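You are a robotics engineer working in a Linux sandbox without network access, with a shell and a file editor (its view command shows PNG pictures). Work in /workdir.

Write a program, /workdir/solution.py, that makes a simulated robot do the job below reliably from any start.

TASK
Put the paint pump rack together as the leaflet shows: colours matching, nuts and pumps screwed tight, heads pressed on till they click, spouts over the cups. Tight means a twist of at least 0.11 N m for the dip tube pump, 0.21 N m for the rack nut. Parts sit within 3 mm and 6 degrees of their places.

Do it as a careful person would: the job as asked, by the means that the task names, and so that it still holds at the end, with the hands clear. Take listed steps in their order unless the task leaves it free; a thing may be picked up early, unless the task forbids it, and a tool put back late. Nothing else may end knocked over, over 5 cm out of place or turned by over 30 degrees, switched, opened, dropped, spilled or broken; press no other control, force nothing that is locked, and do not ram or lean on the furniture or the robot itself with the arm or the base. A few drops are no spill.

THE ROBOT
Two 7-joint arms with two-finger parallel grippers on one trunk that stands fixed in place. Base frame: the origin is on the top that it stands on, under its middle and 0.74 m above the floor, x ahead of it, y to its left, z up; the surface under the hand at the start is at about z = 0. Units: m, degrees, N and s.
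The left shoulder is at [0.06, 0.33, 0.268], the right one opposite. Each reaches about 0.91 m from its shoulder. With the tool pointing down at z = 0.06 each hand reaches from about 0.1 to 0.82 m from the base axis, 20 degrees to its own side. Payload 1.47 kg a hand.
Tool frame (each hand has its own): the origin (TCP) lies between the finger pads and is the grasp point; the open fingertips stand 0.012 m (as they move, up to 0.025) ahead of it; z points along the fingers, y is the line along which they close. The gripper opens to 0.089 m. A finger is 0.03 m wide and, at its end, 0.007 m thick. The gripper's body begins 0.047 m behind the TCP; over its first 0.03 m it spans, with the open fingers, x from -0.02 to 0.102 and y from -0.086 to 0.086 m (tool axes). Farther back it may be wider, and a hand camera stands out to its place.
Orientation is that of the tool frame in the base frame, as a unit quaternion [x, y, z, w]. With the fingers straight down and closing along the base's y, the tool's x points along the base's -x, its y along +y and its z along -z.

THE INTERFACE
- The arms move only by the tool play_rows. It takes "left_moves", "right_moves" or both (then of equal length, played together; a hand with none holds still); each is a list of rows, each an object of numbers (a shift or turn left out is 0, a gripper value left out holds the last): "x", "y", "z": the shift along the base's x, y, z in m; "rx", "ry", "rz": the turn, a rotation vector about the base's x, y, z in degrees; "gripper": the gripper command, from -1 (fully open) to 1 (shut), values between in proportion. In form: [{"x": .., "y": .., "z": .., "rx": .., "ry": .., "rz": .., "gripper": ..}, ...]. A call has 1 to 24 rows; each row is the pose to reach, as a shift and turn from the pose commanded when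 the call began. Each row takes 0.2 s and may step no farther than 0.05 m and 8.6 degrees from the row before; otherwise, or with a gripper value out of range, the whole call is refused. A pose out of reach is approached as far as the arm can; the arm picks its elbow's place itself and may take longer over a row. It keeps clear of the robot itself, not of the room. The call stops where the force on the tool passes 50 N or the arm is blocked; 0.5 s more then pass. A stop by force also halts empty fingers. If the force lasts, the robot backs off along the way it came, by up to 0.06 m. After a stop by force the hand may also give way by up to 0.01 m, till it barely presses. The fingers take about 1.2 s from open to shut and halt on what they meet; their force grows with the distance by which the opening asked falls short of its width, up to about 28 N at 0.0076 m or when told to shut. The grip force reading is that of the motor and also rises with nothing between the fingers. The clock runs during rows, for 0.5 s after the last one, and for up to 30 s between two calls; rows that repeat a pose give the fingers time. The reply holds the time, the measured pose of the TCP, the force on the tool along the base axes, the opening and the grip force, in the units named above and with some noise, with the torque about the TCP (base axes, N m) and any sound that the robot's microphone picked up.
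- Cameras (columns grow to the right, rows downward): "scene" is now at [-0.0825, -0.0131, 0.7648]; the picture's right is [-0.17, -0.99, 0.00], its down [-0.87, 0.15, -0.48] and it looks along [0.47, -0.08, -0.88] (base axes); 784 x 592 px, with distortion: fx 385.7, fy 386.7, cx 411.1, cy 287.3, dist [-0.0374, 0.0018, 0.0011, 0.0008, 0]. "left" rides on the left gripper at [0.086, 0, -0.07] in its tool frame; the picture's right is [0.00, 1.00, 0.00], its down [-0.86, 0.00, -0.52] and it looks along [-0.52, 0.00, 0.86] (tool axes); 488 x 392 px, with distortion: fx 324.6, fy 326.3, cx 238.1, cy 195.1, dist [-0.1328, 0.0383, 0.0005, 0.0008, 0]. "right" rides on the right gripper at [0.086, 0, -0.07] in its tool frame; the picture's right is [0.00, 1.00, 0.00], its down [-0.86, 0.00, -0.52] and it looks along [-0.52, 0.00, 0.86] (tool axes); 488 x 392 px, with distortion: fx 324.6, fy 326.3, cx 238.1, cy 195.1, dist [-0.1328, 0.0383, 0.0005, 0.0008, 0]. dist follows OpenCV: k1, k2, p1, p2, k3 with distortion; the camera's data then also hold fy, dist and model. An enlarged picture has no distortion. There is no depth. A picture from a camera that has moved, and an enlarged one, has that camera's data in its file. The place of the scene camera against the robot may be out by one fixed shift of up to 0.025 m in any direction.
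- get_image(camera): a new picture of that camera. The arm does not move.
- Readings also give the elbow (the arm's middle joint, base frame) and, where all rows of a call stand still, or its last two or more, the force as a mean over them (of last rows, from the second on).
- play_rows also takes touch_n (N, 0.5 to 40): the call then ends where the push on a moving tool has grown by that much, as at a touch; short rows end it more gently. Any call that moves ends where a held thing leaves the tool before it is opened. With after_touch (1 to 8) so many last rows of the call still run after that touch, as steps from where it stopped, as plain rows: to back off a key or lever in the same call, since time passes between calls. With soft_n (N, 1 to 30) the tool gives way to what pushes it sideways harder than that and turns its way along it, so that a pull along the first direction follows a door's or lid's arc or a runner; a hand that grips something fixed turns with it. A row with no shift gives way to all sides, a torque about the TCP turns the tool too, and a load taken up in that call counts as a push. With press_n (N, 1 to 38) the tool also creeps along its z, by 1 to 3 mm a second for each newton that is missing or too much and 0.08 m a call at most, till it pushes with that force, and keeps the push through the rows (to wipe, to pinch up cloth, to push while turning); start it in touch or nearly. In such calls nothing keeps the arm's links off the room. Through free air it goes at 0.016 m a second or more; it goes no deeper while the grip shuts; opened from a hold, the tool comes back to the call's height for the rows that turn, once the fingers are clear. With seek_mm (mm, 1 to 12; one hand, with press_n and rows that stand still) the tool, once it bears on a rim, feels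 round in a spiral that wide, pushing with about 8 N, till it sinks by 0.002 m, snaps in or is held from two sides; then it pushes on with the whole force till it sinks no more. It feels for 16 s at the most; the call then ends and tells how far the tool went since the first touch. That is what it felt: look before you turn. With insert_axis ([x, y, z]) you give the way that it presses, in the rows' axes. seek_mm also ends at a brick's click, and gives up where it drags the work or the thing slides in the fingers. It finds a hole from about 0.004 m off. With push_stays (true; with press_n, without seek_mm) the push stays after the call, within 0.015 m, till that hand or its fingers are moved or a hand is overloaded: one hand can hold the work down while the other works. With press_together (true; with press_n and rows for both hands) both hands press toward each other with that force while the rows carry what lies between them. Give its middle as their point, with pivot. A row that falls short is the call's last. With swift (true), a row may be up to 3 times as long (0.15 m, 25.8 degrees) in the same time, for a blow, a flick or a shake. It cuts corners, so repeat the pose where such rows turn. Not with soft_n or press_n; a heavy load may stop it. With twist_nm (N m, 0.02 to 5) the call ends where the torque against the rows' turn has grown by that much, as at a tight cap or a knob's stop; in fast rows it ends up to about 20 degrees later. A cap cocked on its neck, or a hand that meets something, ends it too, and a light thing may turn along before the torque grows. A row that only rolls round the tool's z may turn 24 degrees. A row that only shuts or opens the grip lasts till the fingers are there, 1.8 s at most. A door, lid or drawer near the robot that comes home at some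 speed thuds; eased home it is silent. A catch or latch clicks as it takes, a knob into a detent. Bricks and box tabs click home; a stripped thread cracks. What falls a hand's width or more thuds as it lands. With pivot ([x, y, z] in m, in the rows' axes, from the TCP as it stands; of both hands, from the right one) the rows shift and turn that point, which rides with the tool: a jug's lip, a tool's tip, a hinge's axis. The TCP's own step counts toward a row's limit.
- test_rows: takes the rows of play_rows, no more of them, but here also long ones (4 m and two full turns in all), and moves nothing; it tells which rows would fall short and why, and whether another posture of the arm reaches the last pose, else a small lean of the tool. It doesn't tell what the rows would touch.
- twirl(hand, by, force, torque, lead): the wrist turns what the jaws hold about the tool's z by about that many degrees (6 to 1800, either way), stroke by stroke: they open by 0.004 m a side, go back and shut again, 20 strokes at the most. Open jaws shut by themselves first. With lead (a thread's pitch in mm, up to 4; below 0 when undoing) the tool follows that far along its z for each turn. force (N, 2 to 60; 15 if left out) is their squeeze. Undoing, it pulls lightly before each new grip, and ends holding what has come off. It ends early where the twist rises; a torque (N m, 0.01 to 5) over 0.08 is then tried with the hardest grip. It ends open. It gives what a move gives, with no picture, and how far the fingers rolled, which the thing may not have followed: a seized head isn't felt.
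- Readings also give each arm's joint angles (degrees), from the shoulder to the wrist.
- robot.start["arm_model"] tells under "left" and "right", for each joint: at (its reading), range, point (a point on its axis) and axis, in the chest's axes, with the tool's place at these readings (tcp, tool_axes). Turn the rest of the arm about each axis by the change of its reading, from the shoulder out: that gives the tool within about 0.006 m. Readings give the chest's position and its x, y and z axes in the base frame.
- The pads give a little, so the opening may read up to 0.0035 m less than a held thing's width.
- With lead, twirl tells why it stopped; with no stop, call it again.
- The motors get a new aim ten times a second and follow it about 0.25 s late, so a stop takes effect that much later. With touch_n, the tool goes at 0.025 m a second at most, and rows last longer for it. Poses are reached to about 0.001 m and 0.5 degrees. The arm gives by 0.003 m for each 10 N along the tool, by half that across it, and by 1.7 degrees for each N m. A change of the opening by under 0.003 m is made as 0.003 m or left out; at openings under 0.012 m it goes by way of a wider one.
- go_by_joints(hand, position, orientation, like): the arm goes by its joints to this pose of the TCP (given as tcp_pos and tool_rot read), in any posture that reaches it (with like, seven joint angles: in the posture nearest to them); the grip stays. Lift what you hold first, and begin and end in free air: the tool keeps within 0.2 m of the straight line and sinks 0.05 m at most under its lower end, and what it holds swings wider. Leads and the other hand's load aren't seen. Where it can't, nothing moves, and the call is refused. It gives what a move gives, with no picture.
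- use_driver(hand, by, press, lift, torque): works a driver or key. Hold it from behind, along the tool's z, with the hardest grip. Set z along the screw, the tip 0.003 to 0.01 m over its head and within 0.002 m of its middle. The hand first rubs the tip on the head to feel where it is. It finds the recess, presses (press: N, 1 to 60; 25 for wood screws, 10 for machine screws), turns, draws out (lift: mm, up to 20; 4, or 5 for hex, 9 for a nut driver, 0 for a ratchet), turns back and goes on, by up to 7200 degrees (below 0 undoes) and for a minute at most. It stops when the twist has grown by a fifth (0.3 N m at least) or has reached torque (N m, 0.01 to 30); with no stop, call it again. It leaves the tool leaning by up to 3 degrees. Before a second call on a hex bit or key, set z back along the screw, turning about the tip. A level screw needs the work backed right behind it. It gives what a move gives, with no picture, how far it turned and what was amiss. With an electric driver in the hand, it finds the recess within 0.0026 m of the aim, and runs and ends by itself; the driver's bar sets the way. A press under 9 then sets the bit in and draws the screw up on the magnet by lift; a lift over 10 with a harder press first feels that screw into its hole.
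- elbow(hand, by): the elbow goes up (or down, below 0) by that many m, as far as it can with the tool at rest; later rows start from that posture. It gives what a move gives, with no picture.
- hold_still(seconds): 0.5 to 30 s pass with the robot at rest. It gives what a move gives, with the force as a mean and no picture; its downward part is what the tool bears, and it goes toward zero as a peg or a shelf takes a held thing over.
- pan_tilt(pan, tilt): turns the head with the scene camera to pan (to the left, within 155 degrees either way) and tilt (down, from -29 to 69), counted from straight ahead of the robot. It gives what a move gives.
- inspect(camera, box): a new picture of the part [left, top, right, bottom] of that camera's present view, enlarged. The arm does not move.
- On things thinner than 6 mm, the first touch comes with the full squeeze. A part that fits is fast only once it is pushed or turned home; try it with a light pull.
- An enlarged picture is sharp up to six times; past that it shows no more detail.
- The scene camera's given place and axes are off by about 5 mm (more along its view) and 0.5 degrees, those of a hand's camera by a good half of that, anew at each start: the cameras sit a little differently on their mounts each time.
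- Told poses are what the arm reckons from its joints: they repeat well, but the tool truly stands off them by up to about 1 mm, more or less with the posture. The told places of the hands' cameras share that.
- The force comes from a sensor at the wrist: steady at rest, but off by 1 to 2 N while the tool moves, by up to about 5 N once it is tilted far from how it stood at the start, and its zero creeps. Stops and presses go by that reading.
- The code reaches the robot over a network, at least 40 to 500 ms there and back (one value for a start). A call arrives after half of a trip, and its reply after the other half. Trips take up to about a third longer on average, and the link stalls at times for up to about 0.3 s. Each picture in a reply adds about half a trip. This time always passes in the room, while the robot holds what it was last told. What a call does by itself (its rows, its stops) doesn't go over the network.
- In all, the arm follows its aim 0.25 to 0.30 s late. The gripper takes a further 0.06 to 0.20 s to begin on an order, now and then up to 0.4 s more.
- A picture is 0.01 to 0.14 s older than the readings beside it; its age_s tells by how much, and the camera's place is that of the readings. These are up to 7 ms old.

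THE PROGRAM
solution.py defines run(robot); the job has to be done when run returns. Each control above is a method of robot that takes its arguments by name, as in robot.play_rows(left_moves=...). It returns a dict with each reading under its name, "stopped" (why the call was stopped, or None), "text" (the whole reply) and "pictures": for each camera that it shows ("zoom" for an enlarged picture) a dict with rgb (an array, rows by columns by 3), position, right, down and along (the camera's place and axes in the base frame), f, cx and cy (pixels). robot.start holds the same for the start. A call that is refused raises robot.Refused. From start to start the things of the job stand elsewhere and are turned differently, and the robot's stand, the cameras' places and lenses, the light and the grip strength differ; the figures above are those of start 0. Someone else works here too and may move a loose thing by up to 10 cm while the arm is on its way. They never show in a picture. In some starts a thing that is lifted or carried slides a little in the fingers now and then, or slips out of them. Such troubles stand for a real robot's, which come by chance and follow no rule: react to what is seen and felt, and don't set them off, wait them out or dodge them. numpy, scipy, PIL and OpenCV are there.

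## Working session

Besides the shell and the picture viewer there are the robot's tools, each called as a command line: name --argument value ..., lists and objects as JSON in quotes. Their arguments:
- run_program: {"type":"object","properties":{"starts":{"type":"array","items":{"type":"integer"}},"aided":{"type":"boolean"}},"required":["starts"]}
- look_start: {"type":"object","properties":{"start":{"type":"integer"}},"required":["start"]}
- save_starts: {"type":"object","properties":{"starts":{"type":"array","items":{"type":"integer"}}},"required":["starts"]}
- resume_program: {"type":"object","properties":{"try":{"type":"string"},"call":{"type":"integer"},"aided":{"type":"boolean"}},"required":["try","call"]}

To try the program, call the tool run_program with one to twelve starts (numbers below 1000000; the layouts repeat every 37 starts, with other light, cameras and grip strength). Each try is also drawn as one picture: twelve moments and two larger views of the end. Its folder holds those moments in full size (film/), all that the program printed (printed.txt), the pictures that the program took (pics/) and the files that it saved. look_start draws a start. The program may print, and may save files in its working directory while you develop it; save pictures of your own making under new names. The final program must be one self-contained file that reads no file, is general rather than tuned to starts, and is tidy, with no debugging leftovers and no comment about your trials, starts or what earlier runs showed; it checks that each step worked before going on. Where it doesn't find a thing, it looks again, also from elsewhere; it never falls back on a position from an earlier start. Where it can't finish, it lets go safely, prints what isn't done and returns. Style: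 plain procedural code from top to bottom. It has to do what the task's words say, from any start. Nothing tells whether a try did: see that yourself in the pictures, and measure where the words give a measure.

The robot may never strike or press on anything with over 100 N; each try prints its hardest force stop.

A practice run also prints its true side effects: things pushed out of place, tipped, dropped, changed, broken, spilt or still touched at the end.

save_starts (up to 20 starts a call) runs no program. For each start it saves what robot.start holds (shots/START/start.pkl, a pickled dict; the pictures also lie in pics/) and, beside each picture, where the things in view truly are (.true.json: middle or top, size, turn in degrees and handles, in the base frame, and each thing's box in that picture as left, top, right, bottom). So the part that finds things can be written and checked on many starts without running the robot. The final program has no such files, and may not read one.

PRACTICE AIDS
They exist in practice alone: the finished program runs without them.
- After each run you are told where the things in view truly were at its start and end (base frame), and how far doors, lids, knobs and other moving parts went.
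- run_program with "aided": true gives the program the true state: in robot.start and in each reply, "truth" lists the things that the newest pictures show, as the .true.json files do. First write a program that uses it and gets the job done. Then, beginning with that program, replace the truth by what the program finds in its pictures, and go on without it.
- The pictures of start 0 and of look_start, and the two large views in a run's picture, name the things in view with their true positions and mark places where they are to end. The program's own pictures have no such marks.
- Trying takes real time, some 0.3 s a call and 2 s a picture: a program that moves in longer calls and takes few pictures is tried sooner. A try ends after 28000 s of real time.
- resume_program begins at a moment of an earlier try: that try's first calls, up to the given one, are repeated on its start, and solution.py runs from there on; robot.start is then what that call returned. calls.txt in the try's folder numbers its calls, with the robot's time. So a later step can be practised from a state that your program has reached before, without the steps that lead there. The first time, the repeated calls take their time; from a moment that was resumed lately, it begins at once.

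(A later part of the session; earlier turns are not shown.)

```bash
cd /workdir && cat src/30_arm* src/40_motion* src/50_camera*
```

```text
# ---------------------------------------------------------------- kinematics and clearance

def forward(hand, joints):
    """Tool poses, and points on and directions of the joint axes, for rows of joint angles."""
    model = ROBOT["arms"][hand]
    frame = np.tile(ROBOT["chest"], joints.shape[:-1] + (1, 1))
    points, axes = [], []
    for i in range(7):
        point, axis = np.array(model["point"][i]), unit(np.array(model["axis"][i]))
        points.append(frame[..., :3, :3] @ point + place_of(frame))
        axes.append(frame[..., :3, :3] @ axis)
        step = turn(axis, joints[..., i] - model["at"][i])
        step[..., :3, 3] = point - step[..., :3, :3] @ point
        frame = frame @ step
    tool = shift(*model["tcp"])
    tool[:3, :3] = Rotation.from_matrix(np.transpose(model["tool_axes"])).as_matrix()
    return frame @ tool, np.stack(points, -2), np.stack(axes, -2)


def joint_room(hand, joints):
    low, high = np.transpose(ROBOT["arms"][hand]["range"])
    return np.minimum(joints - low, high - joints)


def inverse(hand, poses, joints, rounds, relax=0.0):
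    """Joint angles near the given ones that reach the poses, and whether they do reach them.
    With relax, the spare freedom is used to bring the elbow upright."""
    low, high = np.transpose(ROBOT["arms"][hand]["range"])
    for i in range(rounds + 1):
        tool, points, axes = forward(hand, joints)
        spin = Rotation.from_matrix(poses[:, :3, :3] @ np.swapaxes(tool[:, :3, :3], 1, 2))
        error = np.c_[place_of(poses) - place_of(tool), 0.3 * spin.as_rotvec()]
        if i == rounds:
            return joints, length(error) < 0.001
        lever = np.cross(axes, place_of(tool)[:, None] - points)
        slopes = np.concatenate([lever, 0.3 * axes], 2)
        jacobian = np.swapaxes(slopes, 1, 2)
        wish = -np.radians(joints) * (0, 0, 1, 0, 0.2, 0, 0) * relax * (i < rounds - 6)
        rest = error[..., None] - jacobian @ wish[..., None]
        step = slopes @ np.linalg.solve(jacobian @ slopes + 2e-4 * np.eye(6), rest)
        step = np.degrees(step[..., 0] + wish)
        step /= np.maximum(1, np.abs(step).max(1, keepdims=True) / 30)
        joints = np.clip(joints + step, low + 4, high - 4)


def foot_of(hand):
    return carried(ROBOT["chest"], np.array(ROBOT["arms"][hand]["point"][:1]))[0] * (1, 1, 0)


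def arm_balls(hand, joints):
    """The arm's links as two sets of balls: shoulder and upper arm, and all beyond."""
    tool, points, axes = forward(hand, joints)
    shoulder, elbow, wrist, flange = (points[..., i, :] for i in (1, 3, 4, 6))
    side2, side4, side6 = (MIRROR[hand] * axes[..., i, :] for i in (1, 3, 5))
    up = unit(points[..., 2, :] - shoulder)
    ahead = axes[..., 4, :] * np.sign(dot(axes[..., 4, :], wrist - elbow))[..., None]
    bend = flange - 0.097 * tool[..., :3, 2]
    upper = [ball_row(shoulder - 0.01 * side2, shoulder + 0.08 * side2, 0.05, 3),
             ball_row(shoulder + 0.08 * side2 + 0.05 * up,
                      shoulder + 0.075 * side2 + 0.1 * up, 0.05, 2),
             ball_row(shoulder + 0.1 * up, shoulder + 0.24 * up, 0.046, 4)]
    lower = [ball_row(elbow + 0.025 * side4, elbow - 0.055 * side4, 0.046, 3),
             ball_row(wrist - 0.26 * ahead - 0.055 * side4, wrist - 0.26 * ahead, 0.044, 2),
             ball_row(wrist - 0.21 * ahead, wrist - 0.13 * ahead, 0.044, 3),
             ball_row(wrist - 0.1 * ahead - 0.04 * side6, wrist - 0.05 * side6, 0.04, 4),
             ball_row(wrist, bend, 0.043, 3), ball_row(bend, flange, 0.041, 4)]
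    return np.concatenate(upper, -2), np.concatenate(lower, -2)


def solids_gap(balls, solids, enough=0.05):
    """The least gap between each set of balls and the solids, counted up to enough."""
    flat = balls.reshape(-1, 4).astype(np.float32)
    gaps = np.full(len(flat), enough, np.float32)
    reach = enough + flat[:, 3].max()
    low, high = flat[:, :3].min(0) - reach, flat[:, :3].max(0) + reach
    for at, half, rounding in solids:
        extent = np.abs(at[:3, :3]) @ half
        if (place_of(at) - extent > high).any() or (place_of(at) + extent < low).any():
            continue
        frame = np.linalg.inv(at).astype(np.float32)
        x, y, z = np.abs(frame[:3, :3] @ flat[:, :3].T + frame[:3, 3:]) - np.float32(half)[:, None]
        near = np.flatnonzero(np.maximum(np.maximum(x, y), z) < reach)
        x, y, z = x[near] + rounding, y[near] + rounding, z[near]
        out = np.hypot(np.maximum(x, 0), np.maximum(y, 0)) + np.minimum(np.maximum(x, y), 0)
        out -= rounding
        gap = np.hypot(np.maximum(out, 0), np.maximum(z, 0)) + np.minimum(np.maximum(out, z), 0)
        gaps[near] = np.minimum(gaps[near], gap - flat[near, 3])
    return gaps.reshape(balls.shape[:-1]).min(-1)


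def balls_gap(a, b):
    squares = (dot(a[..., :3], a[..., :3])[..., :, None] + dot(b[..., :3], b[..., :3])[..., None, :]
               - 2 * a[..., :3] @ np.swapaxes(b[..., :3], -1, -2))
    gaps = np.sqrt(np.maximum(squares, 0)) - a[..., :, None, 3] - b[..., None, :, 3]
    return gaps.min((-1, -2))


def thing_solids(without=()):
    held = [name for name, _ in HELD.values()]
    return [solid for name, thing in THINGS.items() if name not in (*without, *held)
            for solid in placed(thing["pose"], SOLIDS[thing["kind"]])]


def robot_solids(margin=0.024):
    """The parts of the robot that never move; it keeps its hands that far from the arms' feet."""
    return MAST + [solid for x, y, _ in map(foot_of, HANDS) for solid in (
        rod(0.064, (0, 0.012), x, y), rod(0.049 + margin, (0, 0.32), x, y),
        block((x - 0.11, x), (y - 0.03, y + 0.03), (0, 0.06)))]


def room_solids():
    """The board behind the work and the wall on its left, as near as they may be.
    Till the table has been looked over, all room in which things may stand counts as filled."""
    x, y = place_of(THINGS["rack"]["pose"])[:2] if "rack" in THINGS else (0.36, -0.3)
    wall = max(y + 0.69, foot_of("left")[1] + 0.16, ROBOT["leftmost"])
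    solids = [block((x + 0.36, 2), both(2.0), (0, 2)), block(both(2.0), (wall, 2), (0, 2))]
    if not ROBOT["surveyed"]:
        solids.append(block(both(2.0), both(2.0), (-1, 0.16)))
    if not ROBOT["surveyed"] or "leaflet" not in THINGS:
        solids += placed(shift(x + 0.07) @ turn(Y, LEAFLET_LEAN),
                         [block((0, 0.2), both(2.0), (0, 0.31))])
    return solids


def arm_solids(hand, joints):
    """An arm and its gripper, as something to keep away from."""
    gripper = np.array([(0, 0, -0.03, 0.09), (0, 0, -0.12, 0.07), (0.08, 0, -0.08, 0.04)])
    balls = np.concatenate([*arm_balls(hand, joints), balls_at(forward(hand, joints)[0], gripper)])
    return [rod(r + 0.005, (z - r, z + r), x, y) for x, y, z, r in balls]


def obstacles(hand, without=()):
    """What a hand has to keep away from while the other one is parked."""
    return thing_solids(without) + robot_solids() + room_solids() + arm_solids(OTHER[hand], PARKED)


def tool_balls(hand):
    """The gripper as it is now and what it holds, in the tool frame."""
    balls = hand_balls(opening_of(hand))
    if hand in HELD:
        name, hold = HELD[hand]
        balls = np.r_[balls, balls_at(hold, thing_balls(THINGS[name]["kind"]))]
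    return balls


def robot_balls(hand, joints):
    return np.concatenate([*arm_balls(hand, joints),
                           balls_at(forward(hand, joints)[0], tool_balls(hand))], -2)


def arm_gap(hand, joints, solids):
    """The gap from the arm's links to the solids, and from its upper part to its own hand."""
    upper, lower = arm_balls(hand, joints)
    gripper = balls_at(forward(hand, joints)[0], hand_balls(0.05)[::3])
    return np.minimum.reduce([
        solids_gap(lower, solids + TABLE), solids_gap(upper, room_solids()[:2] + MAST),
        balls_gap(upper, np.concatenate([lower[..., -7:, :], gripper], -2))])


def postures(hand, paths, solids):
    """For each path of tool poses: the best joint angles along it, and their cost.
    The cost is infinite where the arm cannot follow the path."""
    count, stages = paths.shape[:2]
    azimuth = MIRROR[hand] * heading(place_of(paths[:, 0]) - foot_of(hand))
    starts = np.array([(0, 0, 0, 115, roll, bend, spin) for spin in (-120, 0, 120)
                       for roll, bend in ((0, 60), (80, 60), (-80, 60), (0, -30))], float)
    if (paths[:, 0, 2, 2] < -0.9).all():
        starts = starts[::4]
    joints = np.tile(starts, (count, 1))
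    joints[:, 0] = np.repeat(azimuth, len(starts))
    paths = np.repeat(paths, len(starts), 0)
    joints, reached = inverse(hand, paths[:, 0], joints, 28, relax=0.4)
    rows, steps = np.flatnonzero(reached), [joints[reached]]
    costs, found = np.full(len(paths), np.inf), np.zeros((len(paths), stages, 7))
    if len(rows):
        fine = np.ones(len(rows), bool)
        for i in range(1, stages):
            joints, reached = inverse(hand, paths[rows, i], steps[-1], 5)
            fine &= reached & (np.abs(joints - steps[-1]).max(1) < 45)
            steps.append(joints)
        joints = np.stack(steps, 1)
        gap = arm_gap(hand, joints, solids).min(1)
        room = joint_room(hand, joints).min(1)
        room[:, 3] = np.minimum(room[:, 3] + 8, joints[..., 3].min(1) - 20)
        cost = (np.abs(joints[:, 0]) @ (0, 0.003, 0.01, 0, 0.004, 0, 0.001)
                + np.maximum(1 - room / 25, 0).max(1) * 2 + np.maximum(1 - gap / 0.035, 0) * 3)
        costs[rows] = np.where(fine & (gap > 0.006), cost, np.inf)
        found[rows] = joints
    best = costs.reshape(count, -1).argmin(1) + np.arange(count) * len(starts)
    return found[best], costs[best]


# ---------------------------------------------------------------- moving

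def command(name, **arguments):
    reply = getattr(ROBOT["link"], name)(**arguments)
    if "left_tcp_pos" in reply:
        ROBOT["reading"] = reply
    ROBOT["sounds"] += "".join(reply["text"].partition("heard:")[2].splitlines()[:1])
    return reply


def tool_of(hand):
    pose = shift(*ROBOT["reading"][hand + "_tcp_pos"])
    pose[:3, :3] = Rotation.from_quat(ROBOT["reading"][hand + "_tool_rot"]).as_matrix()
    return pose


def joints_of(hand):
    return np.array(ROBOT["reading"][hand + "_joint angles"])


def opening_of(hand):
    return ROBOT["reading"][hand + "_width"]


def play(hand, rows, **options):
    return command("play_rows", **{hand + "_moves": rows}, **options)


def set_opening(hand, opening):
    play(hand, [{"gripper": float(np.clip(1 - 2 * opening / FULL_OPEN, -1, 1))}])


def row_of(by, spin):
    return dict(zip(("x", "y", "z", "rx", "ry", "rz"), np.r_[by, spin].tolist()))


def slide(hand, target, step=0.03, **options):
    """Moves the tool along a straight line, and tells whether something stopped it."""
    by, spin = difference(target, tool_of(hand))
    count = int(np.clip(np.ceil(max(length(by) / step, length(spin) / 6)), 1, 24))
    rows = [row_of(by * i / count, spin * i / count) for i in range(1, count + 1)]
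    return bool(play(hand, rows, **options)["stopped"])


def settle(hand, target, step=0.03):
    """Moves the tool through free air till it stands exactly at the target."""
    for _ in range(3):
        by, spin = difference(target, tool_of(hand))
        if length(by) < 0.0003 and length(spin) < 0.2:
            return
        slide(hand, target, step)
    if distance(target, tool_of(hand)) > 0.002:
        raise Trouble(f"the {hand} hand falls short of its aim")


def rise(hand, height, step=0.03):
    slide(hand, moved(tool_of(hand), height * Z), step)


def way_cost(hand, start, end, solids):
    """What it costs to go straight from one posture to another; tight ways cost much."""
    joints = np.linspace(start, end, int(np.abs(end - start).max() / 3) + 4)
    tools = forward(hand, joints)[0]
    gaps = np.minimum(arm_gap(hand, joints, solids),
                      solids_gap(balls_at(tools, tool_balls(hand)), solids + TABLE))
    if gaps.min() < min(0.012, gaps[0] - 0.002, gaps[-1] - 0.002):
        return np.inf
    if hand in HELD and THINGS[HELD[hand][0]]["kind"] != "pump":
        if angle_between((tools @ HELD[hand][1])[:, :3, 2], Z).max() > 30:
            return np.inf
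    travelled = distance(tools[1:], tools[:-1]).sum()
    tightness = np.mean(np.maximum(1 - gaps / 0.05, 0) ** 2)
    return 0.25 + np.abs(end - start).max() / 200 + travelled * (0.5 + 60 * tightness)


def find_way(hand, goal):
    """The postures by way of which the arm gets to the goal posture."""
    solids = (thing_solids() + robot_solids() + room_solids()
              + arm_solids(OTHER[hand], joints_of(OTHER[hand])))
    ends = np.array([joints_of(hand), goal])
    twice = np.r_[ends, ends]
    higher = moved(forward(hand, twice)[0], np.outer([0.1, 0.1, 0.2, 0.2], Z))
    higher, reached = inverse(hand, higher, twice, 12)
    aloft = [(azimuth, -25, 0, bend, 0, 60, spin) for bend in (60, 105)
             for azimuth, spin in (ends[0, ::6], ends[1, ::6], (20, ends[:, 6].mean()))]
    stops = np.concatenate([ends, higher[reached], aloft])
    costs, ways, done = np.r_[0, np.full(len(stops) - 1, np.inf)], {0: []}, []
    while 1 not in done:
        i = min(set(range(len(stops))) - set(done), key=costs.__getitem__)
        if np.isinf(costs[i]):
            raise Trouble(f"the {hand} arm finds no free way")
        done.append(i)
        for j in set(range(len(stops))) - set(done):
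            if costs[i] + 0.25 * (1 + (j != 1)) < min(costs[j] + 0.25 * (j != 1), costs[1]):
                cost = costs[i] + way_cost(hand, stops[i], stops[j], solids)
                if cost < costs[j]:
                    costs[j], ways[j] = cost, ways[i] + [stops[j]]
    return ways[1]


def hop(hand, goal, splits=3):
    """Goes by the joints, in parts where the tool would stray far from a straight line."""
    joints = np.linspace(joints_of(hand), goal, 9)
    tools = forward(hand, joints)[0]
    places = place_of(tools)
    stray = length(places - np.linspace(places[0], places[-1], 9)).max()
    if not splits or (stray < 0.15 and places[:, 2].min() > places[::8, 2].min() - 0.03):
        try:
            reply = command("go_by_joints", hand=hand, position=places[-1].tolist(),
                            orientation=Rotation.from_matrix(tools[-1, :3, :3]).as_quat().tolist(),
                            like=goal.tolist())
        except ROBOT["link"].Refused as refusal:
            if not splits:
                raise Trouble(f"the {hand} arm cannot go there: {refusal}") from None
        else:
            if reply["stopped"]:
                raise Trouble(f"the {hand} arm was stopped: {reply['stopped']}")
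            return
    hop(hand, joints[4], splits - 1)
    hop(hand, goal, splits - 1)


def travel(hand, goal):
    for joints in find_way(hand, goal):
        hop(hand, joints)


def park(hand):
    """Stands the arm upright over its foot, out of the way of the other one."""
    if np.abs(joints_of(hand) - PARKED)[[1, 3, 5]].max() > 15:
        travel(hand, PARKED)


def bring(hand, joints):
    park(OTHER[hand])
    travel(hand, joints)
# ---------------------------------------------------------------- cameras
# A view holds a picture with its camera's data; camera poses have x right, y down and z along.

def project(view, points):
    """The pixels at which the points show."""
    local = (points - place_of(view["pose"])) @ view["pose"][:3, :3]
    x, y = np.moveaxis(local[..., :2] / np.maximum(local[..., 2:], 1e-3), -1, 0)
    k1, k2, p1, p2, k3 = view["dist"]
    r2 = np.minimum(x * x + y * y, 2.5)
    scale = 1 + r2 * (k1 + r2 * (k2 + r2 * k3))
    return np.stack([view["cx"] + view["f"] * (x * scale + 2 * p1 * x * y + p2 * (r2 + 2 * x * x)),
                     view["cy"] + view["fy"] * (y * scale + 2 * p2 * x * y + p1 * (r2 + 2 * y * y))],
                    -1)


def camera_pose(picture):
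    pose = shift(*picture["position"])
    axes = np.transpose([picture[key] for key in ("right", "down", "along")])
    pose[:3, :3] = Rotation.from_matrix(axes).as_matrix()
    return pose


def as_view(camera, picture):
    tools = {hand: tool_of(hand) for hand in HANDS}
    robot = [part for hand in HANDS for part in (
        balls_at(tools[hand], hand_balls(opening_of(hand))), *arm_balls(hand, joints_of(hand)))]
    robot += [balls_in(solid, 0.03) for solid in robot_solids(0) if place_of(solid[0])[2] < 0.6]
    told = camera_pose(picture)
    image = picture["rgb"] / ROBOT["white"][camera]
    return {"camera": camera, "image": np.float32(image / np.percentile(image.mean(2), 60)),
            "told": told, "pose": told @ ROBOT["mounts"][camera], "tools": tools,
            "held": dict(HELD), "robot": np.concatenate(robot),
            "f": picture["f"], "fy": picture.get("fy", picture["f"]), "cx": picture["cx"],
            "cy": picture["cy"], "dist": picture.get("dist", np.zeros(5))}


def pose_in(view, name):
    """Where a thing was when the picture was taken."""
    for hand, (held, hold) in view["held"].items():
        if held == name:
            return view["tools"][hand] @ hold
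    return THINGS[name]["pose"]


def picture(camera):
    return as_view(camera, command("get_image", camera=camera)["pictures"][camera])


def enlargement(camera, box):
    return as_view(camera, command("inspect", camera=camera, box=box)["pictures"]["zoom"])


def present_lens(camera):
    """The camera's data as it stands now, without a picture."""
    lens = dict(ROBOT["lenses"][camera])
    if camera in HANDS:
        lens["pose"] = tool_of(camera) @ lens["pose"]
    lens["pose"] = lens["pose"] @ ROBOT["mounts"][camera]
    return lens


def close_up(camera, point, width):
    """An enlarged picture of about that width round the point."""
    lens = present_lens(camera)
    size = np.array(lens["image"].shape[1::-1])
    share = width * lens["f"] / length(point - place_of(lens["pose"])) / size[0]
    if share > 0.8:
        return picture(camera)
    half = size * max(share, 1 / 6) / 2
    middle = np.clip(project(lens, point), half, size - half)
    return enlargement(camera, np.r_[middle - half, middle + half].astype(int).tolist())


def aim_camera(point, direction, reach, hands):
    """Brings a hand's camera to look at the point from about that direction, and tells whose."""
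    tilt, azimuth, roll, scale = combinations((0, 12, 25), range(0, 360, 60), range(0, 360, 30),
                                              (1, 1.3))
    keep = (tilt > 0) | (azimuth == 0)
    tilt, azimuth, roll, scale = tilt[keep], azimuth[keep], roll[keep], scale[keep]
    cameras = (shift(*point) @ turn(Z, heading(direction)) @ turn(Y, angle_between(direction, Z))
               @ turn(Z, azimuth) @ turn(Y, tilt) @ turn(Z, roll - azimuth)
               @ shift(z=reach * scale) @ turn(Y, 180))
    sight = ball_row(point + 0.02 * unit(place_of(cameras) - point), place_of(cameras), 0.006, 24)
    hidden = solids_gap(sight, thing_solids() + robot_solids(0)) < 0
    best = (np.inf,)
    for hand in hands:
        solids = obstacles(hand)
        tools = cameras @ np.linalg.inv(ROBOT["lenses"][hand]["pose"])
        costs = tilt / 12 + (scale - 1) * 3 + 6 * hidden + np.maximum(tools[:, 2, 2] + 0.6, 0) * 3
        costs[solids_gap(balls_at(tools, tool_balls(hand)), solids + TABLE) < 0.02] = np.inf
        for chosen in np.array_split(np.argsort(costs), 13):
            if costs[chosen[0]] > best[0] - 1:
                break
            joints, strain = postures(hand, tools[chosen, None], solids)
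            total = costs[chosen] + strain + np.abs(joints[:, 0] - joints_of(hand)).max(1) / 150
            best = min(best, (total.min(), hand, joints[total.argmin(), 0]), key=lambda b: b[0])
    if np.isinf(best[0]):
        raise Trouble("no camera can be brought to look there")
    bring(*best[1:])
    return best[1]


def wake(robot):
    """Takes in what the robot tells about itself at the start."""
    start = robot.start
    chest = shift(*start["chest position"])
    chest[:3, :3] = Rotation.from_matrix(np.transpose(start["chest axes"])).as_matrix()
    ROBOT.update(link=robot, reading=start, arms=start["arm_model"], chest=chest, lenses={},
                 mounts={camera: np.eye(4) for camera in (*HANDS, "scene")}, white={},
                 sounds="", failures=[], surveyed=False, leftmost=start["left_tcp_pos"][1] + 0.15)
    for camera in ROBOT["mounts"]:
        rgb = start["pictures"][camera]["rgb"].reshape(-1, 3) + 1.0
        rgb = rgb[rgb.sum(1) > np.median(rgb.sum(1))]
        ROBOT["white"][camera] = np.median(rgb / rgb.sum(1, keepdims=True), 0)
        lens = ROBOT["lenses"][camera] = as_view(camera, start["pictures"][camera])
        if camera in HANDS:
            lens["pose"] = np.linalg.inv(tool_of(camera)) @ lens["pose"]
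```

```bash
cd /workdir && cat src/60_see* src/70_find* src/75_watch*
```

```text
# ---------------------------------------------------------------- seeing

# What gives a thing away from above: a circle's height, radius and colour, and where it lies.
SIGNS = {"rack": (POCKET_TOP, 0.03, "yellow", [0]), "bottle": (BOTTLE_HEIGHT, 0.012, None, [0]),
         "plate": (0.008, 0.015, None, [*POCKET_Y.values()]), "nut": (0.019, 0.0148, "dark", [0]),
         "cup": (0.04, 0.0193, None, [0]), "head": (0.025, 0.0147, "own", [0]),
         "pump": (0.021, 0.016, "own", [0]), "stand": (STAND_TOP, 0.009, "wood", STAND_HOLES)}
SYMMETRY = {"bottle": 90, "plate": 180, "stand": 180, "nut": 0, "cup": 0}


def looks(thing):
    """A thing's outline and colours; the outline of the rack includes the parts on it."""
    rows, patches = looks_of(thing["kind"], thing["colour"])
    parts = [part for part in THINGS.values() if "seat" in part and thing["kind"] == "rack"]
    for part in parts:
        more = looks_of(part["kind"], part["colour"])[0].copy()
        more[:, :15] = rotated(part["seat"], more[:, :15].reshape(-1, 3)).reshape(-1, 15)
        more[:, :3] += place_of(part["seat"])
        others = [solid for other in parts if other is not part
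                  for solid in placed(other["seat"], SOLIDS[other["kind"]])]
        bare = solids_gap(np.c_[more[:, :3], np.zeros(len(more))][:, None], others) > -0.002
        rows = np.r_[rows, more[bare]]
    return rows, [] if len(parts) > 3 else patches


def sample(image, pixels):
    flat = pixels.reshape(-1, 2).astype(np.float32)
    table = np.resize(flat, (len(flat) // 1000 + 1, 1000, 2))
    values = cv2.remap(image, table, None, cv2.INTER_LINEAR, borderMode=cv2.BORDER_REPLICATE)
    return values.reshape(-1, *image.shape[2:])[:len(flat)].reshape(
        pixels.shape[:-1] + image.shape[2:])


def ramp(values, low, high):
    return np.clip((values - low) / (high - low), 0, 1)


def colour_share(rgb, tint):
    """How well colours, given as parts of the table's brightness, agree with a tint."""
    r, g, b = np.moveaxis(rgb + 0.05, -1, 0)
    if tint == "red":
        return ramp(r / np.maximum(g, b), 1.35, 1.8)
    if tint == "blue":
        return ramp(b / np.maximum(r, g), 1.15, 1.5)
    if tint == "yellow":
        return ramp(g / b, 1.5, 2.0) * ramp(r / g, 1.45, 1.3)
    if tint == "wood":
        return ramp(r / b, 1.15, 1.3) * ramp(r / g, 1.5, 1.35)
    return ramp((r + g + b) / 3, 0.85, 0.6)


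def edge_field(image, blur):
    """Where edges run: their normals with the angle doubled, so that both signs count alike."""
    image = np.log(cv2.GaussianBlur(image, (0, 0), 0.7) + 0.25)
    dx, dy = (cv2.Sobel(image, -1, i, 1 - i, scale=1 / 8) for i in (1, 0))
    xx, yy, xy = (cv2.transform(a * b, np.ones((1, 3))) for a, b in ((dx, dx), (dy, dy), (dx, dy)))
    field = np.dstack([xx - yy, 2 * xy]) / (xx + yy + 0.001)[..., None]
    return cv2.GaussianBlur(field, (0, 0), blur) * np.float32(np.hypot(1, blur / 1.8))


def cover(view, without=(), extra=None):
    """Notes, for each pixel, the distance beyond which the robot or a known thing hides all."""
    balls = [view["robot"]] + [balls_at(pose_in(view, name), thing_balls(thing["kind"]))
                               for name, thing in THINGS.items() if name not in without]
    balls = np.concatenate(balls + ([] if extra is None else [extra]))
    local = (balls[:, :3] - place_of(view["pose"])) @ view["pose"][:3, :3]
    depths = length(local)
    ahead = np.flatnonzero((local[:, 2] > 0.45 * depths) & (depths > balls[:, 3] + 0.03))
    balls, depths, along = balls[ahead], depths[ahead], local[ahead, 2]
    pixels = np.round(project(view, balls[:, :3]) / 2).astype(int)
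    sizes = (np.maximum(balls[:, 3], 0.0045) * view["f"] / along / 2).astype(int)
    hides = np.full(np.array(view["image"].shape[:2]) // 2 + 1, np.inf, np.float32)
    depths = depths + balls[:, 3] + 0.006
    for i in np.argsort(-depths):
        cv2.circle(hides, pixels[i].tolist(), int(sizes[i]), float(depths[i]), -1)
    view["hides"] = hides


def in_sight(view, points, pixels):
    limit = np.array(view["image"].shape[1::-1]) - 3
    inside = ((pixels > 2) & (pixels < limit)).all(-1)
    column, row = np.moveaxis((np.clip(pixels, 0, limit) / 2 + 0.5).astype(int), -1, 0)
    ray = points - place_of(view["pose"])
    far = length(ray)
    return inside & (far < view["hides"][row, column]) & (ray @ view["pose"][:3, 2] > 0.5 * far)


def agreement(thing, poses, views, slack):
    """How well the pictures bear out each pose of the thing, from 0 to 1, and how many
    pictures' worth of it they show. Edges may be off by the slack."""
    rows, patches = looks(thing)
    stride = 3 if slack > 0.001 else 1
    whole = min(len(rows), 200) / stride
    rows = rows[::stride]
    edges, colours = np.zeros((2, 2, len(poses)))
    for view in views:
        eye = place_of(view["pose"])
        ray = place_of(poses) - eye
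        corner = np.degrees(np.arctan(np.hypot(*view["image"].shape[:2]) / 2 / view["f"]))
        margin = np.degrees(length(rows[:, :3]).max() / length(ray))
        near = np.flatnonzero(angle_between(ray, view["pose"][:3, 2]) < corner + margin)
        if not len(near):
            continue
        local = np.einsum("nij,ni->nj", poses[near, :3, :3], -ray[near])
        points, normals, shows = outline(rows, local)
        points, normals = carried(poses[near], points), rotated(poses[near], normals)
        pixels = project(view, points)
        shows &= in_sight(view, points, pixels)
        if not shows.any():
            continue
        u, v = unit(project(view, points[shows] + 0.001 * np.cross(
            normals[shows], unit(points[shows] - eye))) - pixels[shows]).T
        blur = np.hypot(0.5, slack * view["f"] / np.median(length(ray[near])))
        field = sample(edge_field(view["image"], blur), pixels[shows])
        values = np.zeros(shows.shape)
        values[shows] = np.clip(field[:, 0] * (v * v - u * u) - field[:, 1] * 2 * u * v, -1, 1)
        edges[:, near] += values.sum(1), shows.sum(1)
        for tint, points, normal in patches:
            shows = dot(unit(local[:, None] - points), normal) > 0.2 * normal.any() - 1e-6
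            points = carried(poses[near], points)
            pixels = project(view, points)
            shows &= in_sight(view, points - 0.012 * unit(points - eye), pixels)
            values = colour_share(sample(view["image"], pixels), tint)
            colours[:, near] += (values * shows).sum(1), shows.sum(1)
    scores = edges[0] / (edges[1] + 0.1 * whole)
    if patches:
        scores *= 0.2 + 0.8 * ramp(colours[0] / (colours[1] + 0.5), 0, 0.8)
    return scores, edges[1] / (0.6 * whole)


def spots_of(thing, views, area, height, count):
    """The likeliest places of a thing's sign within the area, from the pictures laid flat."""
    _, radius, tint, _ = SIGNS[thing["kind"]]
    tint = thing["colour"] if tint == "own" else tint
    cell = 0.0015
    xs, ys = (np.arange(low, high, 4 * cell) for low, high in area)
    points = np.stack(combinations(xs, ys, height), -1).reshape(len(xs), len(ys), 3)
    size = (4 * len(ys), 4 * len(xs))
    sums = np.zeros((*size[::-1], 4), np.float32)
    for view in views:
        pixels = project(view, points)
        shows = cv2.resize(np.float32(in_sight(view, points, pixels)), size)
        if shows.any():
            dense = cell * view["f"] / (place_of(view["pose"])[2] - height)
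            image = cv2.GaussianBlur(view["image"], (0, 0), 0.3 * max(dense, 1))
            flat = cv2.remap(image, cv2.resize(np.float32(pixels), size), None, cv2.INTER_LINEAR)
            share = colour_share(flat, tint) if tint else 0 * shows
            sums += np.dstack([edge_field(flat, 0.7), share, shows > 0]) * shows[..., None]
    means = sums[..., :3] / (sums[..., 3:] + 0.3)
    down, across = np.mgrid[-28:29, -28:29] * cell
    out, doubled = np.hypot(down, across), 2 * np.arctan2(down, across)
    band = np.exp(-((out - radius) / cell) ** 2)
    disc, surround = out < max(radius, 0.014), np.abs(out - 0.034) < 0.006
    kernels = (band * np.cos(doubled) / band.sum(), band * np.sin(doubled) / band.sum(),
               disc / disc.sum() - (tint == "dark") * surround / surround.sum())
    scores = sum(cv2.filter2D(means[..., i], -1, kernels[i]) for i in range(3))
    peaks = np.argwhere((scores == cv2.dilate(scores, np.ones((11, 11)))) & (scores > 0.08))
    peaks = peaks[np.argsort(-scores[tuple(peaks.T)])[:count]]
    return np.c_[(peaks - 1.5) * cell + (xs[0], ys[0]), np.zeros(len(peaks))]


def stances(kind, height):
    """The poses that a thing may have about the place of its sign."""
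    if kind != "pump":
        step = {"rack": 3, "plate": 1.5, "stand": 3}.get(kind, 6)
        yaw, y = combinations(np.arange(0, SYMMETRY.get(kind, 360) + 0.1, step), SIGNS[kind][3])
        return turn(Z, yaw) @ shift(y=y)
    lying = height < 0.03
    steepest = np.degrees(np.arccos(min(height / (TUBE_LENGTH + 0.01), 1)))
    tilts = (82, 90) if lying else steepest + np.array([0, 8, 16, 26])
    x, y, yaw, tilt = combinations(*[(-0.004, 0, 0.004)] * 2, range(0, 360, 6 if lying else 12),
                                   tilts)
    return shift(x, y, height) @ turn(Z, yaw) @ turn(Y, tilt) @ shift(z=-0.01)


def find_edges(view, points, normals, tints, reach):
    """How far along its normal each point's edge lies, how strong it is, and a pixel's size."""
    pixel = np.median(length(points - place_of(view["pose"]))) / view["f"]
    count = int(2 * reach / pixel) + 5
    steps = np.arange(-count, count + 1) * pixel / 2
    profiles = sample(view["image"],
                      project(view, points[:, None] + steps[:, None] * normals[:, None]))
    change = (profiles[:, :-3] - profiles[:, 3:]) / (profiles.mean(1, keepdims=True) + 0.25)
    strength = np.where(tints.any(1)[:, None], dot(change, tints[:, None]),
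                        length(change))
    steps = (steps[:-3] + steps[3:]) / 2
    nearness = np.exp(-0.5 * (steps / max(reach, pixel)) ** 2)
    best = (strength * nearness)[:, 1:-1].argmax(1) + 1
    before, peak, after = (strength[np.arange(len(points)), best + i] for i in (-1, 0, 1))
    between = np.clip((before - after) / np.minimum(2 * (before + after) - 4 * peak, -1e-6), -1, 1)
    return steps[best] + between * pixel / 2, peak, pixel


def fit(thing, pose, views, doubt, reach=0.004, frame=None, calibrate=False):
    """Lays the thing's outline on the pictures' edges. The doubt gives the pose's spread, as
    three shifts and three turns in the frame, by default the thing's place with base axes.
    Returns the pose and the spread that is left in its place. May also correct the cameras."""
    rows, _ = looks(thing)
    frame = shift(*place_of(pose)) if frame is None else frame
    cameras = list(ROBOT["mounts"]) if calibrate else []
    spreads = np.concatenate(
        [doubt[:3], np.radians(doubt[3:])]
        + [[0.02 if camera == "scene" else 0.004] * 3 + [0.006] * 3 for camera in cameras]
        + [[0.002 if view["camera"] == "scene" else 0.0006] * 3 for view in views]) + 1e-7
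    total = np.zeros(len(spreads))
    first = 6 + 6 * len(cameras)
    for reach in np.geomspace(reach, 0.0006, 7):
        matrix, pull = np.diag(spreads ** -2.0), -total / spreads ** 2
        for i, view in enumerate(views):
            own = slice(first + 3 * i, first + 3 * i + 3)
            lens = dict(view, pose=moved(view["pose"], total[own]))
            eye = place_of(lens["pose"])
            points, normals, shows = outline(rows, (eye - place_of(pose)) @ pose[:3, :3])
            points, normals = carried(pose, points), rotated(pose, normals)
            shows &= in_sight(lens, points, project(lens, points))
            if shows.sum() < 6:
                continue
            points, normals = points[shows], normals[shows]
            offsets, strength, pixel = find_edges(lens, points, normals, rows[shows, 15:18], reach)
            slopes = np.zeros((len(points), len(spreads)))
            slopes[:, :3] = normals @ frame[:3, :3]
            slopes[:, 3:6] = np.cross(points - place_of(frame), normals) @ frame[:3, :3]
            slopes[:, own] = -normals
            if calibrate:
                j = 6 + 6 * cameras.index(view["camera"])
                slopes[:, j:j + 3] = -normals @ lens["pose"][:3, :3]
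                slopes[:, j + 3:j + 6] = -np.cross(points - eye, normals) @ lens["pose"][:3, :3]
            noise = np.hypot(0.4 * pixel, 0.0003)
            weights = ramp(strength, 0.03, 0.12) / noise ** 2
            weights /= (1 + (offsets / max(reach / 2, 1.5 * noise)) ** 2) ** 2
            matrix += slopes.T @ (slopes * weights[:, None])
            pull += slopes.T @ (weights * offsets)
        step = np.linalg.solve(matrix, pull)
        total += step
        pose = frame @ twisted(np.eye(4), step[:3], step[3:6]) @ np.linalg.inv(frame) @ pose
        for camera, (by, spin) in zip(cameras, step[6:first].reshape(-1, 2, 3)):
            remount(camera, ROBOT["mounts"][camera] @ twisted(np.eye(4), by, spin), views)
    return pose, np.sqrt(np.linalg.eigvalsh(np.linalg.inv(matrix)[:3, :3])[-1])


def remount(camera, correction, views):
    ROBOT["mounts"][camera] = correction
    for view in views:
        if view["camera"] == camera:
            view["pose"] = view["told"] @ correction


def fit_resting(thing, pose, views, reach=0.004):
    """Fits a thing that is at rest; only a pump may lie aslant."""
    if thing["kind"] == "pump":
        collar = shift(*place_of(pose @ shift(z=0.01)))
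        height = 0.004 if place_of(collar)[2] < 0.03 else 0.01
        return fit(thing, pose, views, (0.01, 0.01, height, 8, 8, 8), reach, collar)[0]
    return fit(thing, pose, views, (0.01, 0.01, 0, 0, 0, 8), reach)[0]


def candidates(thing, views, area, height=None):
    """Poses at which the thing may rest within the area, with their scores, the best first."""
    kind = thing["kind"]
    if kind == "leaflet":
        x, y, yaw = combinations(np.arange(0.06, 0.3, 0.01), np.arange(-0.2, 0.2, 0.01),
                                 range(-12, 13, 3))
        groups = [moved(shift(x, y) @ turn(Z, yaw), place_of(THINGS["rack"]["pose"]))]
        slack = 0.005
    elif kind == "rack" and any("seat" in part for part in THINGS.values()):
        x, y = combinations(*[np.arange(-0.12, 0.121, 0.008)] * 2)
        groups = [moved(thing["pose"] @ turn(Z, yaw), np.c_[x, y, 0 * x])
                  for yaw in range(-28, 29, 4)]
        slack = 0.004
    else:
        height = height or SIGNS[kind][0]
        count = 6 if kind in ("pump", "head", "rack") else 16
        groups = [moved(stances(kind, height), spot)
                  for spot in spots_of(thing, views, area, height, count)]
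        slack = 0.002
    if not groups:
        return []
    scores = agreement(thing, np.concatenate(groups), views, slack)[0].reshape(len(groups), -1)
    poses = np.array([fit_resting(thing, groups[i][scores[i].argmax()], views, 2.5 * slack)
                      for i in np.argsort(-scores.max(1))[:5]])
    scores, _ = agreement(thing, poses, views, 0.0006)
    return [(scores[i], poses[i]) for i in np.argsort(-scores)]
# ---------------------------------------------------------------- finding things

SURE = 0.3  # the least agreement at which a thing counts as seen
WANTED = {"leaflet": ("leaflet", None), "stand": ("stand", None),
          **{f"{colour} bottle": ("bottle", colour) for colour in COLOURS},
          "plate": ("plate", None),
          **{f"{colour} head": ("head", colour) for colour in COLOURS},
          **{f"{colour} pump": ("pump", colour) for colour in COLOURS},
          **{f"nut {i}": ("nut", None) for i in (1, 2)},
          **{f"cup {i}": ("cup", None) for i in (1, 2, 3)}}


def around(point, reach):
    return [(middle - reach, middle + reach) for middle in point[:2]]


def table_area():
    y = place_of(THINGS["rack"]["pose"])[1]
    return (-0.03, 0.75), (y - 0.7, y + 0.7)


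def neighbours(name, kind, pose):
    """The solids round a thing; an upright pump may stick in the stand."""
    if kind == "rack":
        return []
    return thing_solids((name, "stand") if kind == "pump" and pose[2, 2] > 0.9 else (name,))


def note(name, pose):
    """Notes a thing's pose; what has been put on the rack goes along with it."""
    THINGS[name]["pose"] = pose
    if name == "rack":
        for thing in THINGS.values():
            if "seat" in thing:
                thing["pose"] = pose @ thing["seat"]


def search(name, thing, views, area):
    """Notes where the pictures show the thing within the area, and tells whether they do."""
    kind = thing["kind"]
    for view in views:
        cover(view, (name,))
    for height in (None, 0.12, 0.105, 0.09, 0.07, 0.045) if kind == "pump" else (None,):
        for score, pose in candidates(thing, views, area, height):
            gap = solids_gap(balls_at(pose, thing_balls(kind)), neighbours(name, kind, pose))
            if score > SURE and (gap > -0.006 or kind == "leaflet"):
                THINGS[name] = thing
                note(name, pose)
                return True
    return False


def align_cameras(views):
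    """Corrects the cameras' places till all of them agree on the rack."""
    rack = THINGS["rack"]
    for reach in (0.008, 0.003):
        for view in views:
            cover(view)
        rack["pose"], _ = fit(rack, rack["pose"], views, (0.01, 0.01, 0, 0, 0, 3), reach,
                              calibrate=True)


def calibrate(views):
    """Finds the rack with the hands' cameras, and by it where the head's camera truly is."""
    rough = THINGS["rack"]["pose"]
    close = [view for view in views if view["camera"] in HANDS]
    if not search("rack", THINGS["rack"], close, around(place_of(rough), 0.07)):
        raise Trouble("the hands' cameras do not see the rack")
    error = place_of(THINGS["rack"]["pose"]) - place_of(rough)
    remount("scene", shift(*error @ ROBOT["lenses"]["scene"]["told"][:3, :3]), views)
    align_cameras(views)


def search_table(views):
    """Looks for all that is still missing, and tells what has not been found."""
    for name, (kind, colour) in WANTED.items():
        if name not in THINGS:
            search(name, {"kind": kind, "colour": colour}, views, table_area())
    return [name for name in WANTED if name not in THINGS]
# ---------------------------------------------------------------- keeping track

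def bearing(azimuth, tilt):
    return (turn(Z, azimuth) @ turn(Y, tilt))[:3, 2]


def view_of(point, direction, reach, hands=HANDS):
    """A list with a hand's picture of the point, or an empty one if no camera gets there."""
    try:
        return [picture(aim_camera(np.array(point), direction, reach, list(HELD) or hands))]
    except Trouble:
        return []


def find_rack():
    pan, tilt = ROBOT["reading"]["head pan, tilt"]
    for left, down in ((0, 0), (20, 0), (-20, 0), (0, -15)):
        if left or down:
            command("pan_tilt", pan=pan + left, tilt=tilt + down)
        view = ROBOT["lenses"]["scene"] = picture("scene")
        if search("rack", {"kind": "rack", "colour": None}, [view], ((0.1, 0.7), both(0.55))):
            return place_of(THINGS["rack"]["pose"])
    raise Trouble("the rack is nowhere to be seen")


def survey():
    """Looks over the whole table, a second time from other places if something is missing."""
    for hand in HANDS:
        park(hand)
    rack = find_rack()
    views = [close_up("scene", rack + 0.04 * Z, 0.45)]
    views += [close_up("scene", np.array([0.33, rack[1] + y, 0.03]), 0.65) for y in both(0.38)]
    for hand in HANDS:
        side = -MIRROR[hand]
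        for azimuth, tilt in ((180, 40), (90 * side, 35), (30 * side, 10)):
            views += view_of(rack + 0.03 * Z, bearing(azimuth, tilt), 0.33, [hand])
        for x, y in ((0.52, 0.14), (0.32, 0.14), (0.12, 0.14), (0.15, 0.45), (0.35, 0.45),
                     (0.55, 0.45)):
            views += view_of((x, rack[1] + side * y, 0), Z, 0.43, [hand])
    calibrate(views)
    if search_table(views):
        search_table(views + second_views(0.4))
    ROBOT["surveyed"] = True
    align_cameras(views + [view for hand in HANDS for view in rolled_views(hand)])


def rolled_views(hand):
    """Close pictures of the rack, taken from one place with the wrist rolled all round."""
    rolls = np.copysign(1, joints_of(hand)[6]) * np.array([135, 45, -45, -135])
    for height in (0.09, 0.13, 0.17, 0.21):
        tool = THINGS["rack"]["pose"] @ shift(-0.02, 0, height) @ turn(Y, 180)
        tools, solids = tool @ turn(Z, np.arange(0, 360, 20)), obstacles(hand)
        joints, costs = postures(hand, tools[:, None], solids)
        if costs.min() < np.inf and solids_gap(balls_at(tools, tool_balls(hand)), solids).min() > 0.01:
            views = []
            for roll in rolls:
                bring(hand, np.r_[joints[costs.argmin(), 0, :6], roll])
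                views.append(picture(hand))
            return views
    return []


def second_views(reach):
    middle = place_of(THINGS["rack"]["pose"])[1]
    return [view for y in (0.55, 0.3, 0.02, -0.3, -0.55) for x in (0.15, 0.35, 0.55)
            for view in view_of((x, middle + y, 0), bearing(60 * np.sign(-y), 15), reach)]


def recheck(name, views):
    """Fits a resting thing anew, or seeks it close by. Tells whether the pictures show it;
    the answer is None where too little of its place is in sight."""
    thing = THINGS[name]
    for view in views:
        cover(view, (name,))
    poses = [fit_resting(thing, thing["pose"], views, 0.003)]
    if name == "rack":
        poses.append(fit(thing, thing["pose"], views, (0.0015, 0.0015, 0, 0, 0, 0.4), 0.002)[0])
    scores, seen = agreement(thing, np.array(poses), views, 0.0006)
    best = -1 if scores[-1] > scores[0] - 0.05 else 0
    pose, score, seen = poses[best], scores[best], seen[best]
    if seen < 0.35:
        return None
    if score > SURE:
        note(name, pose)
        return True
    return search(name, thing, views, around(place_of(pose), 0.12))


def find(name):
    """Looks for a thing round the place where it last was, and then all over the table."""
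    thing, views = THINGS.get(name) or dict(zip(("kind", "colour"), WANTED[name])), []
    if name in THINGS:
        place = place_of(THINGS[name]["pose"]) * (1, 1, 0)
        for azimuth, tilt in ((0, 0), (120, 30), (240, 30)):
            views += view_of(place, bearing(azimuth, tilt), 0.35)
            if search(name, thing, views, around(place, 0.17)):
                return
    if not search(name, thing, views + second_views(0.35), table_area()):
        raise Trouble(f"the {name} is nowhere to be seen")


def looks_at(hand, point, width):
    return [close_up(hand, point, width), close_up("scene", point, width)]


def measure_hold(hand, views):
    """Finds how the thing lies in the fingers, where it may have slid or swung."""
    name, hold = HELD[hand]
    thing, tool = THINGS[name], tool_of(hand)
    for view in views:
        cover(view, (name,))
    pads = tool @ shift(z=0.012)
    swivel = 4 if thing["kind"] == "head" else 0.5
    kept, _ = fit(thing, tool @ hold, views, (0.001, 0.0005, 0.001, 0.4, 0.6, swivel), 0.002, pads)
    x, z, pitch = combinations(*[np.linspace(-0.015, 0.015, 11)] * 2, range(-30, 31, 5))
    poses = pads @ shift(x, 0, z) @ turn(Y, pitch) @ np.linalg.inv(pads) @ tool @ hold
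    scores = agreement(thing, poses, views, 0.002)[0] - 5 * np.hypot(x, z) - np.abs(pitch) / 600
    slid, _ = fit(thing, poses[scores.argmax()], views, (0.002, 0.0007, 0.002, 0.7, 6, swivel),
                  0.003, pads)
    scores, _ = agreement(thing, np.array([kept, slid]), views, 0.0006)
    HELD[hand] = name, np.linalg.inv(tool) @ (slid if scores[1] > scores[0] + 0.07 else kept)
    return scores.max()
```

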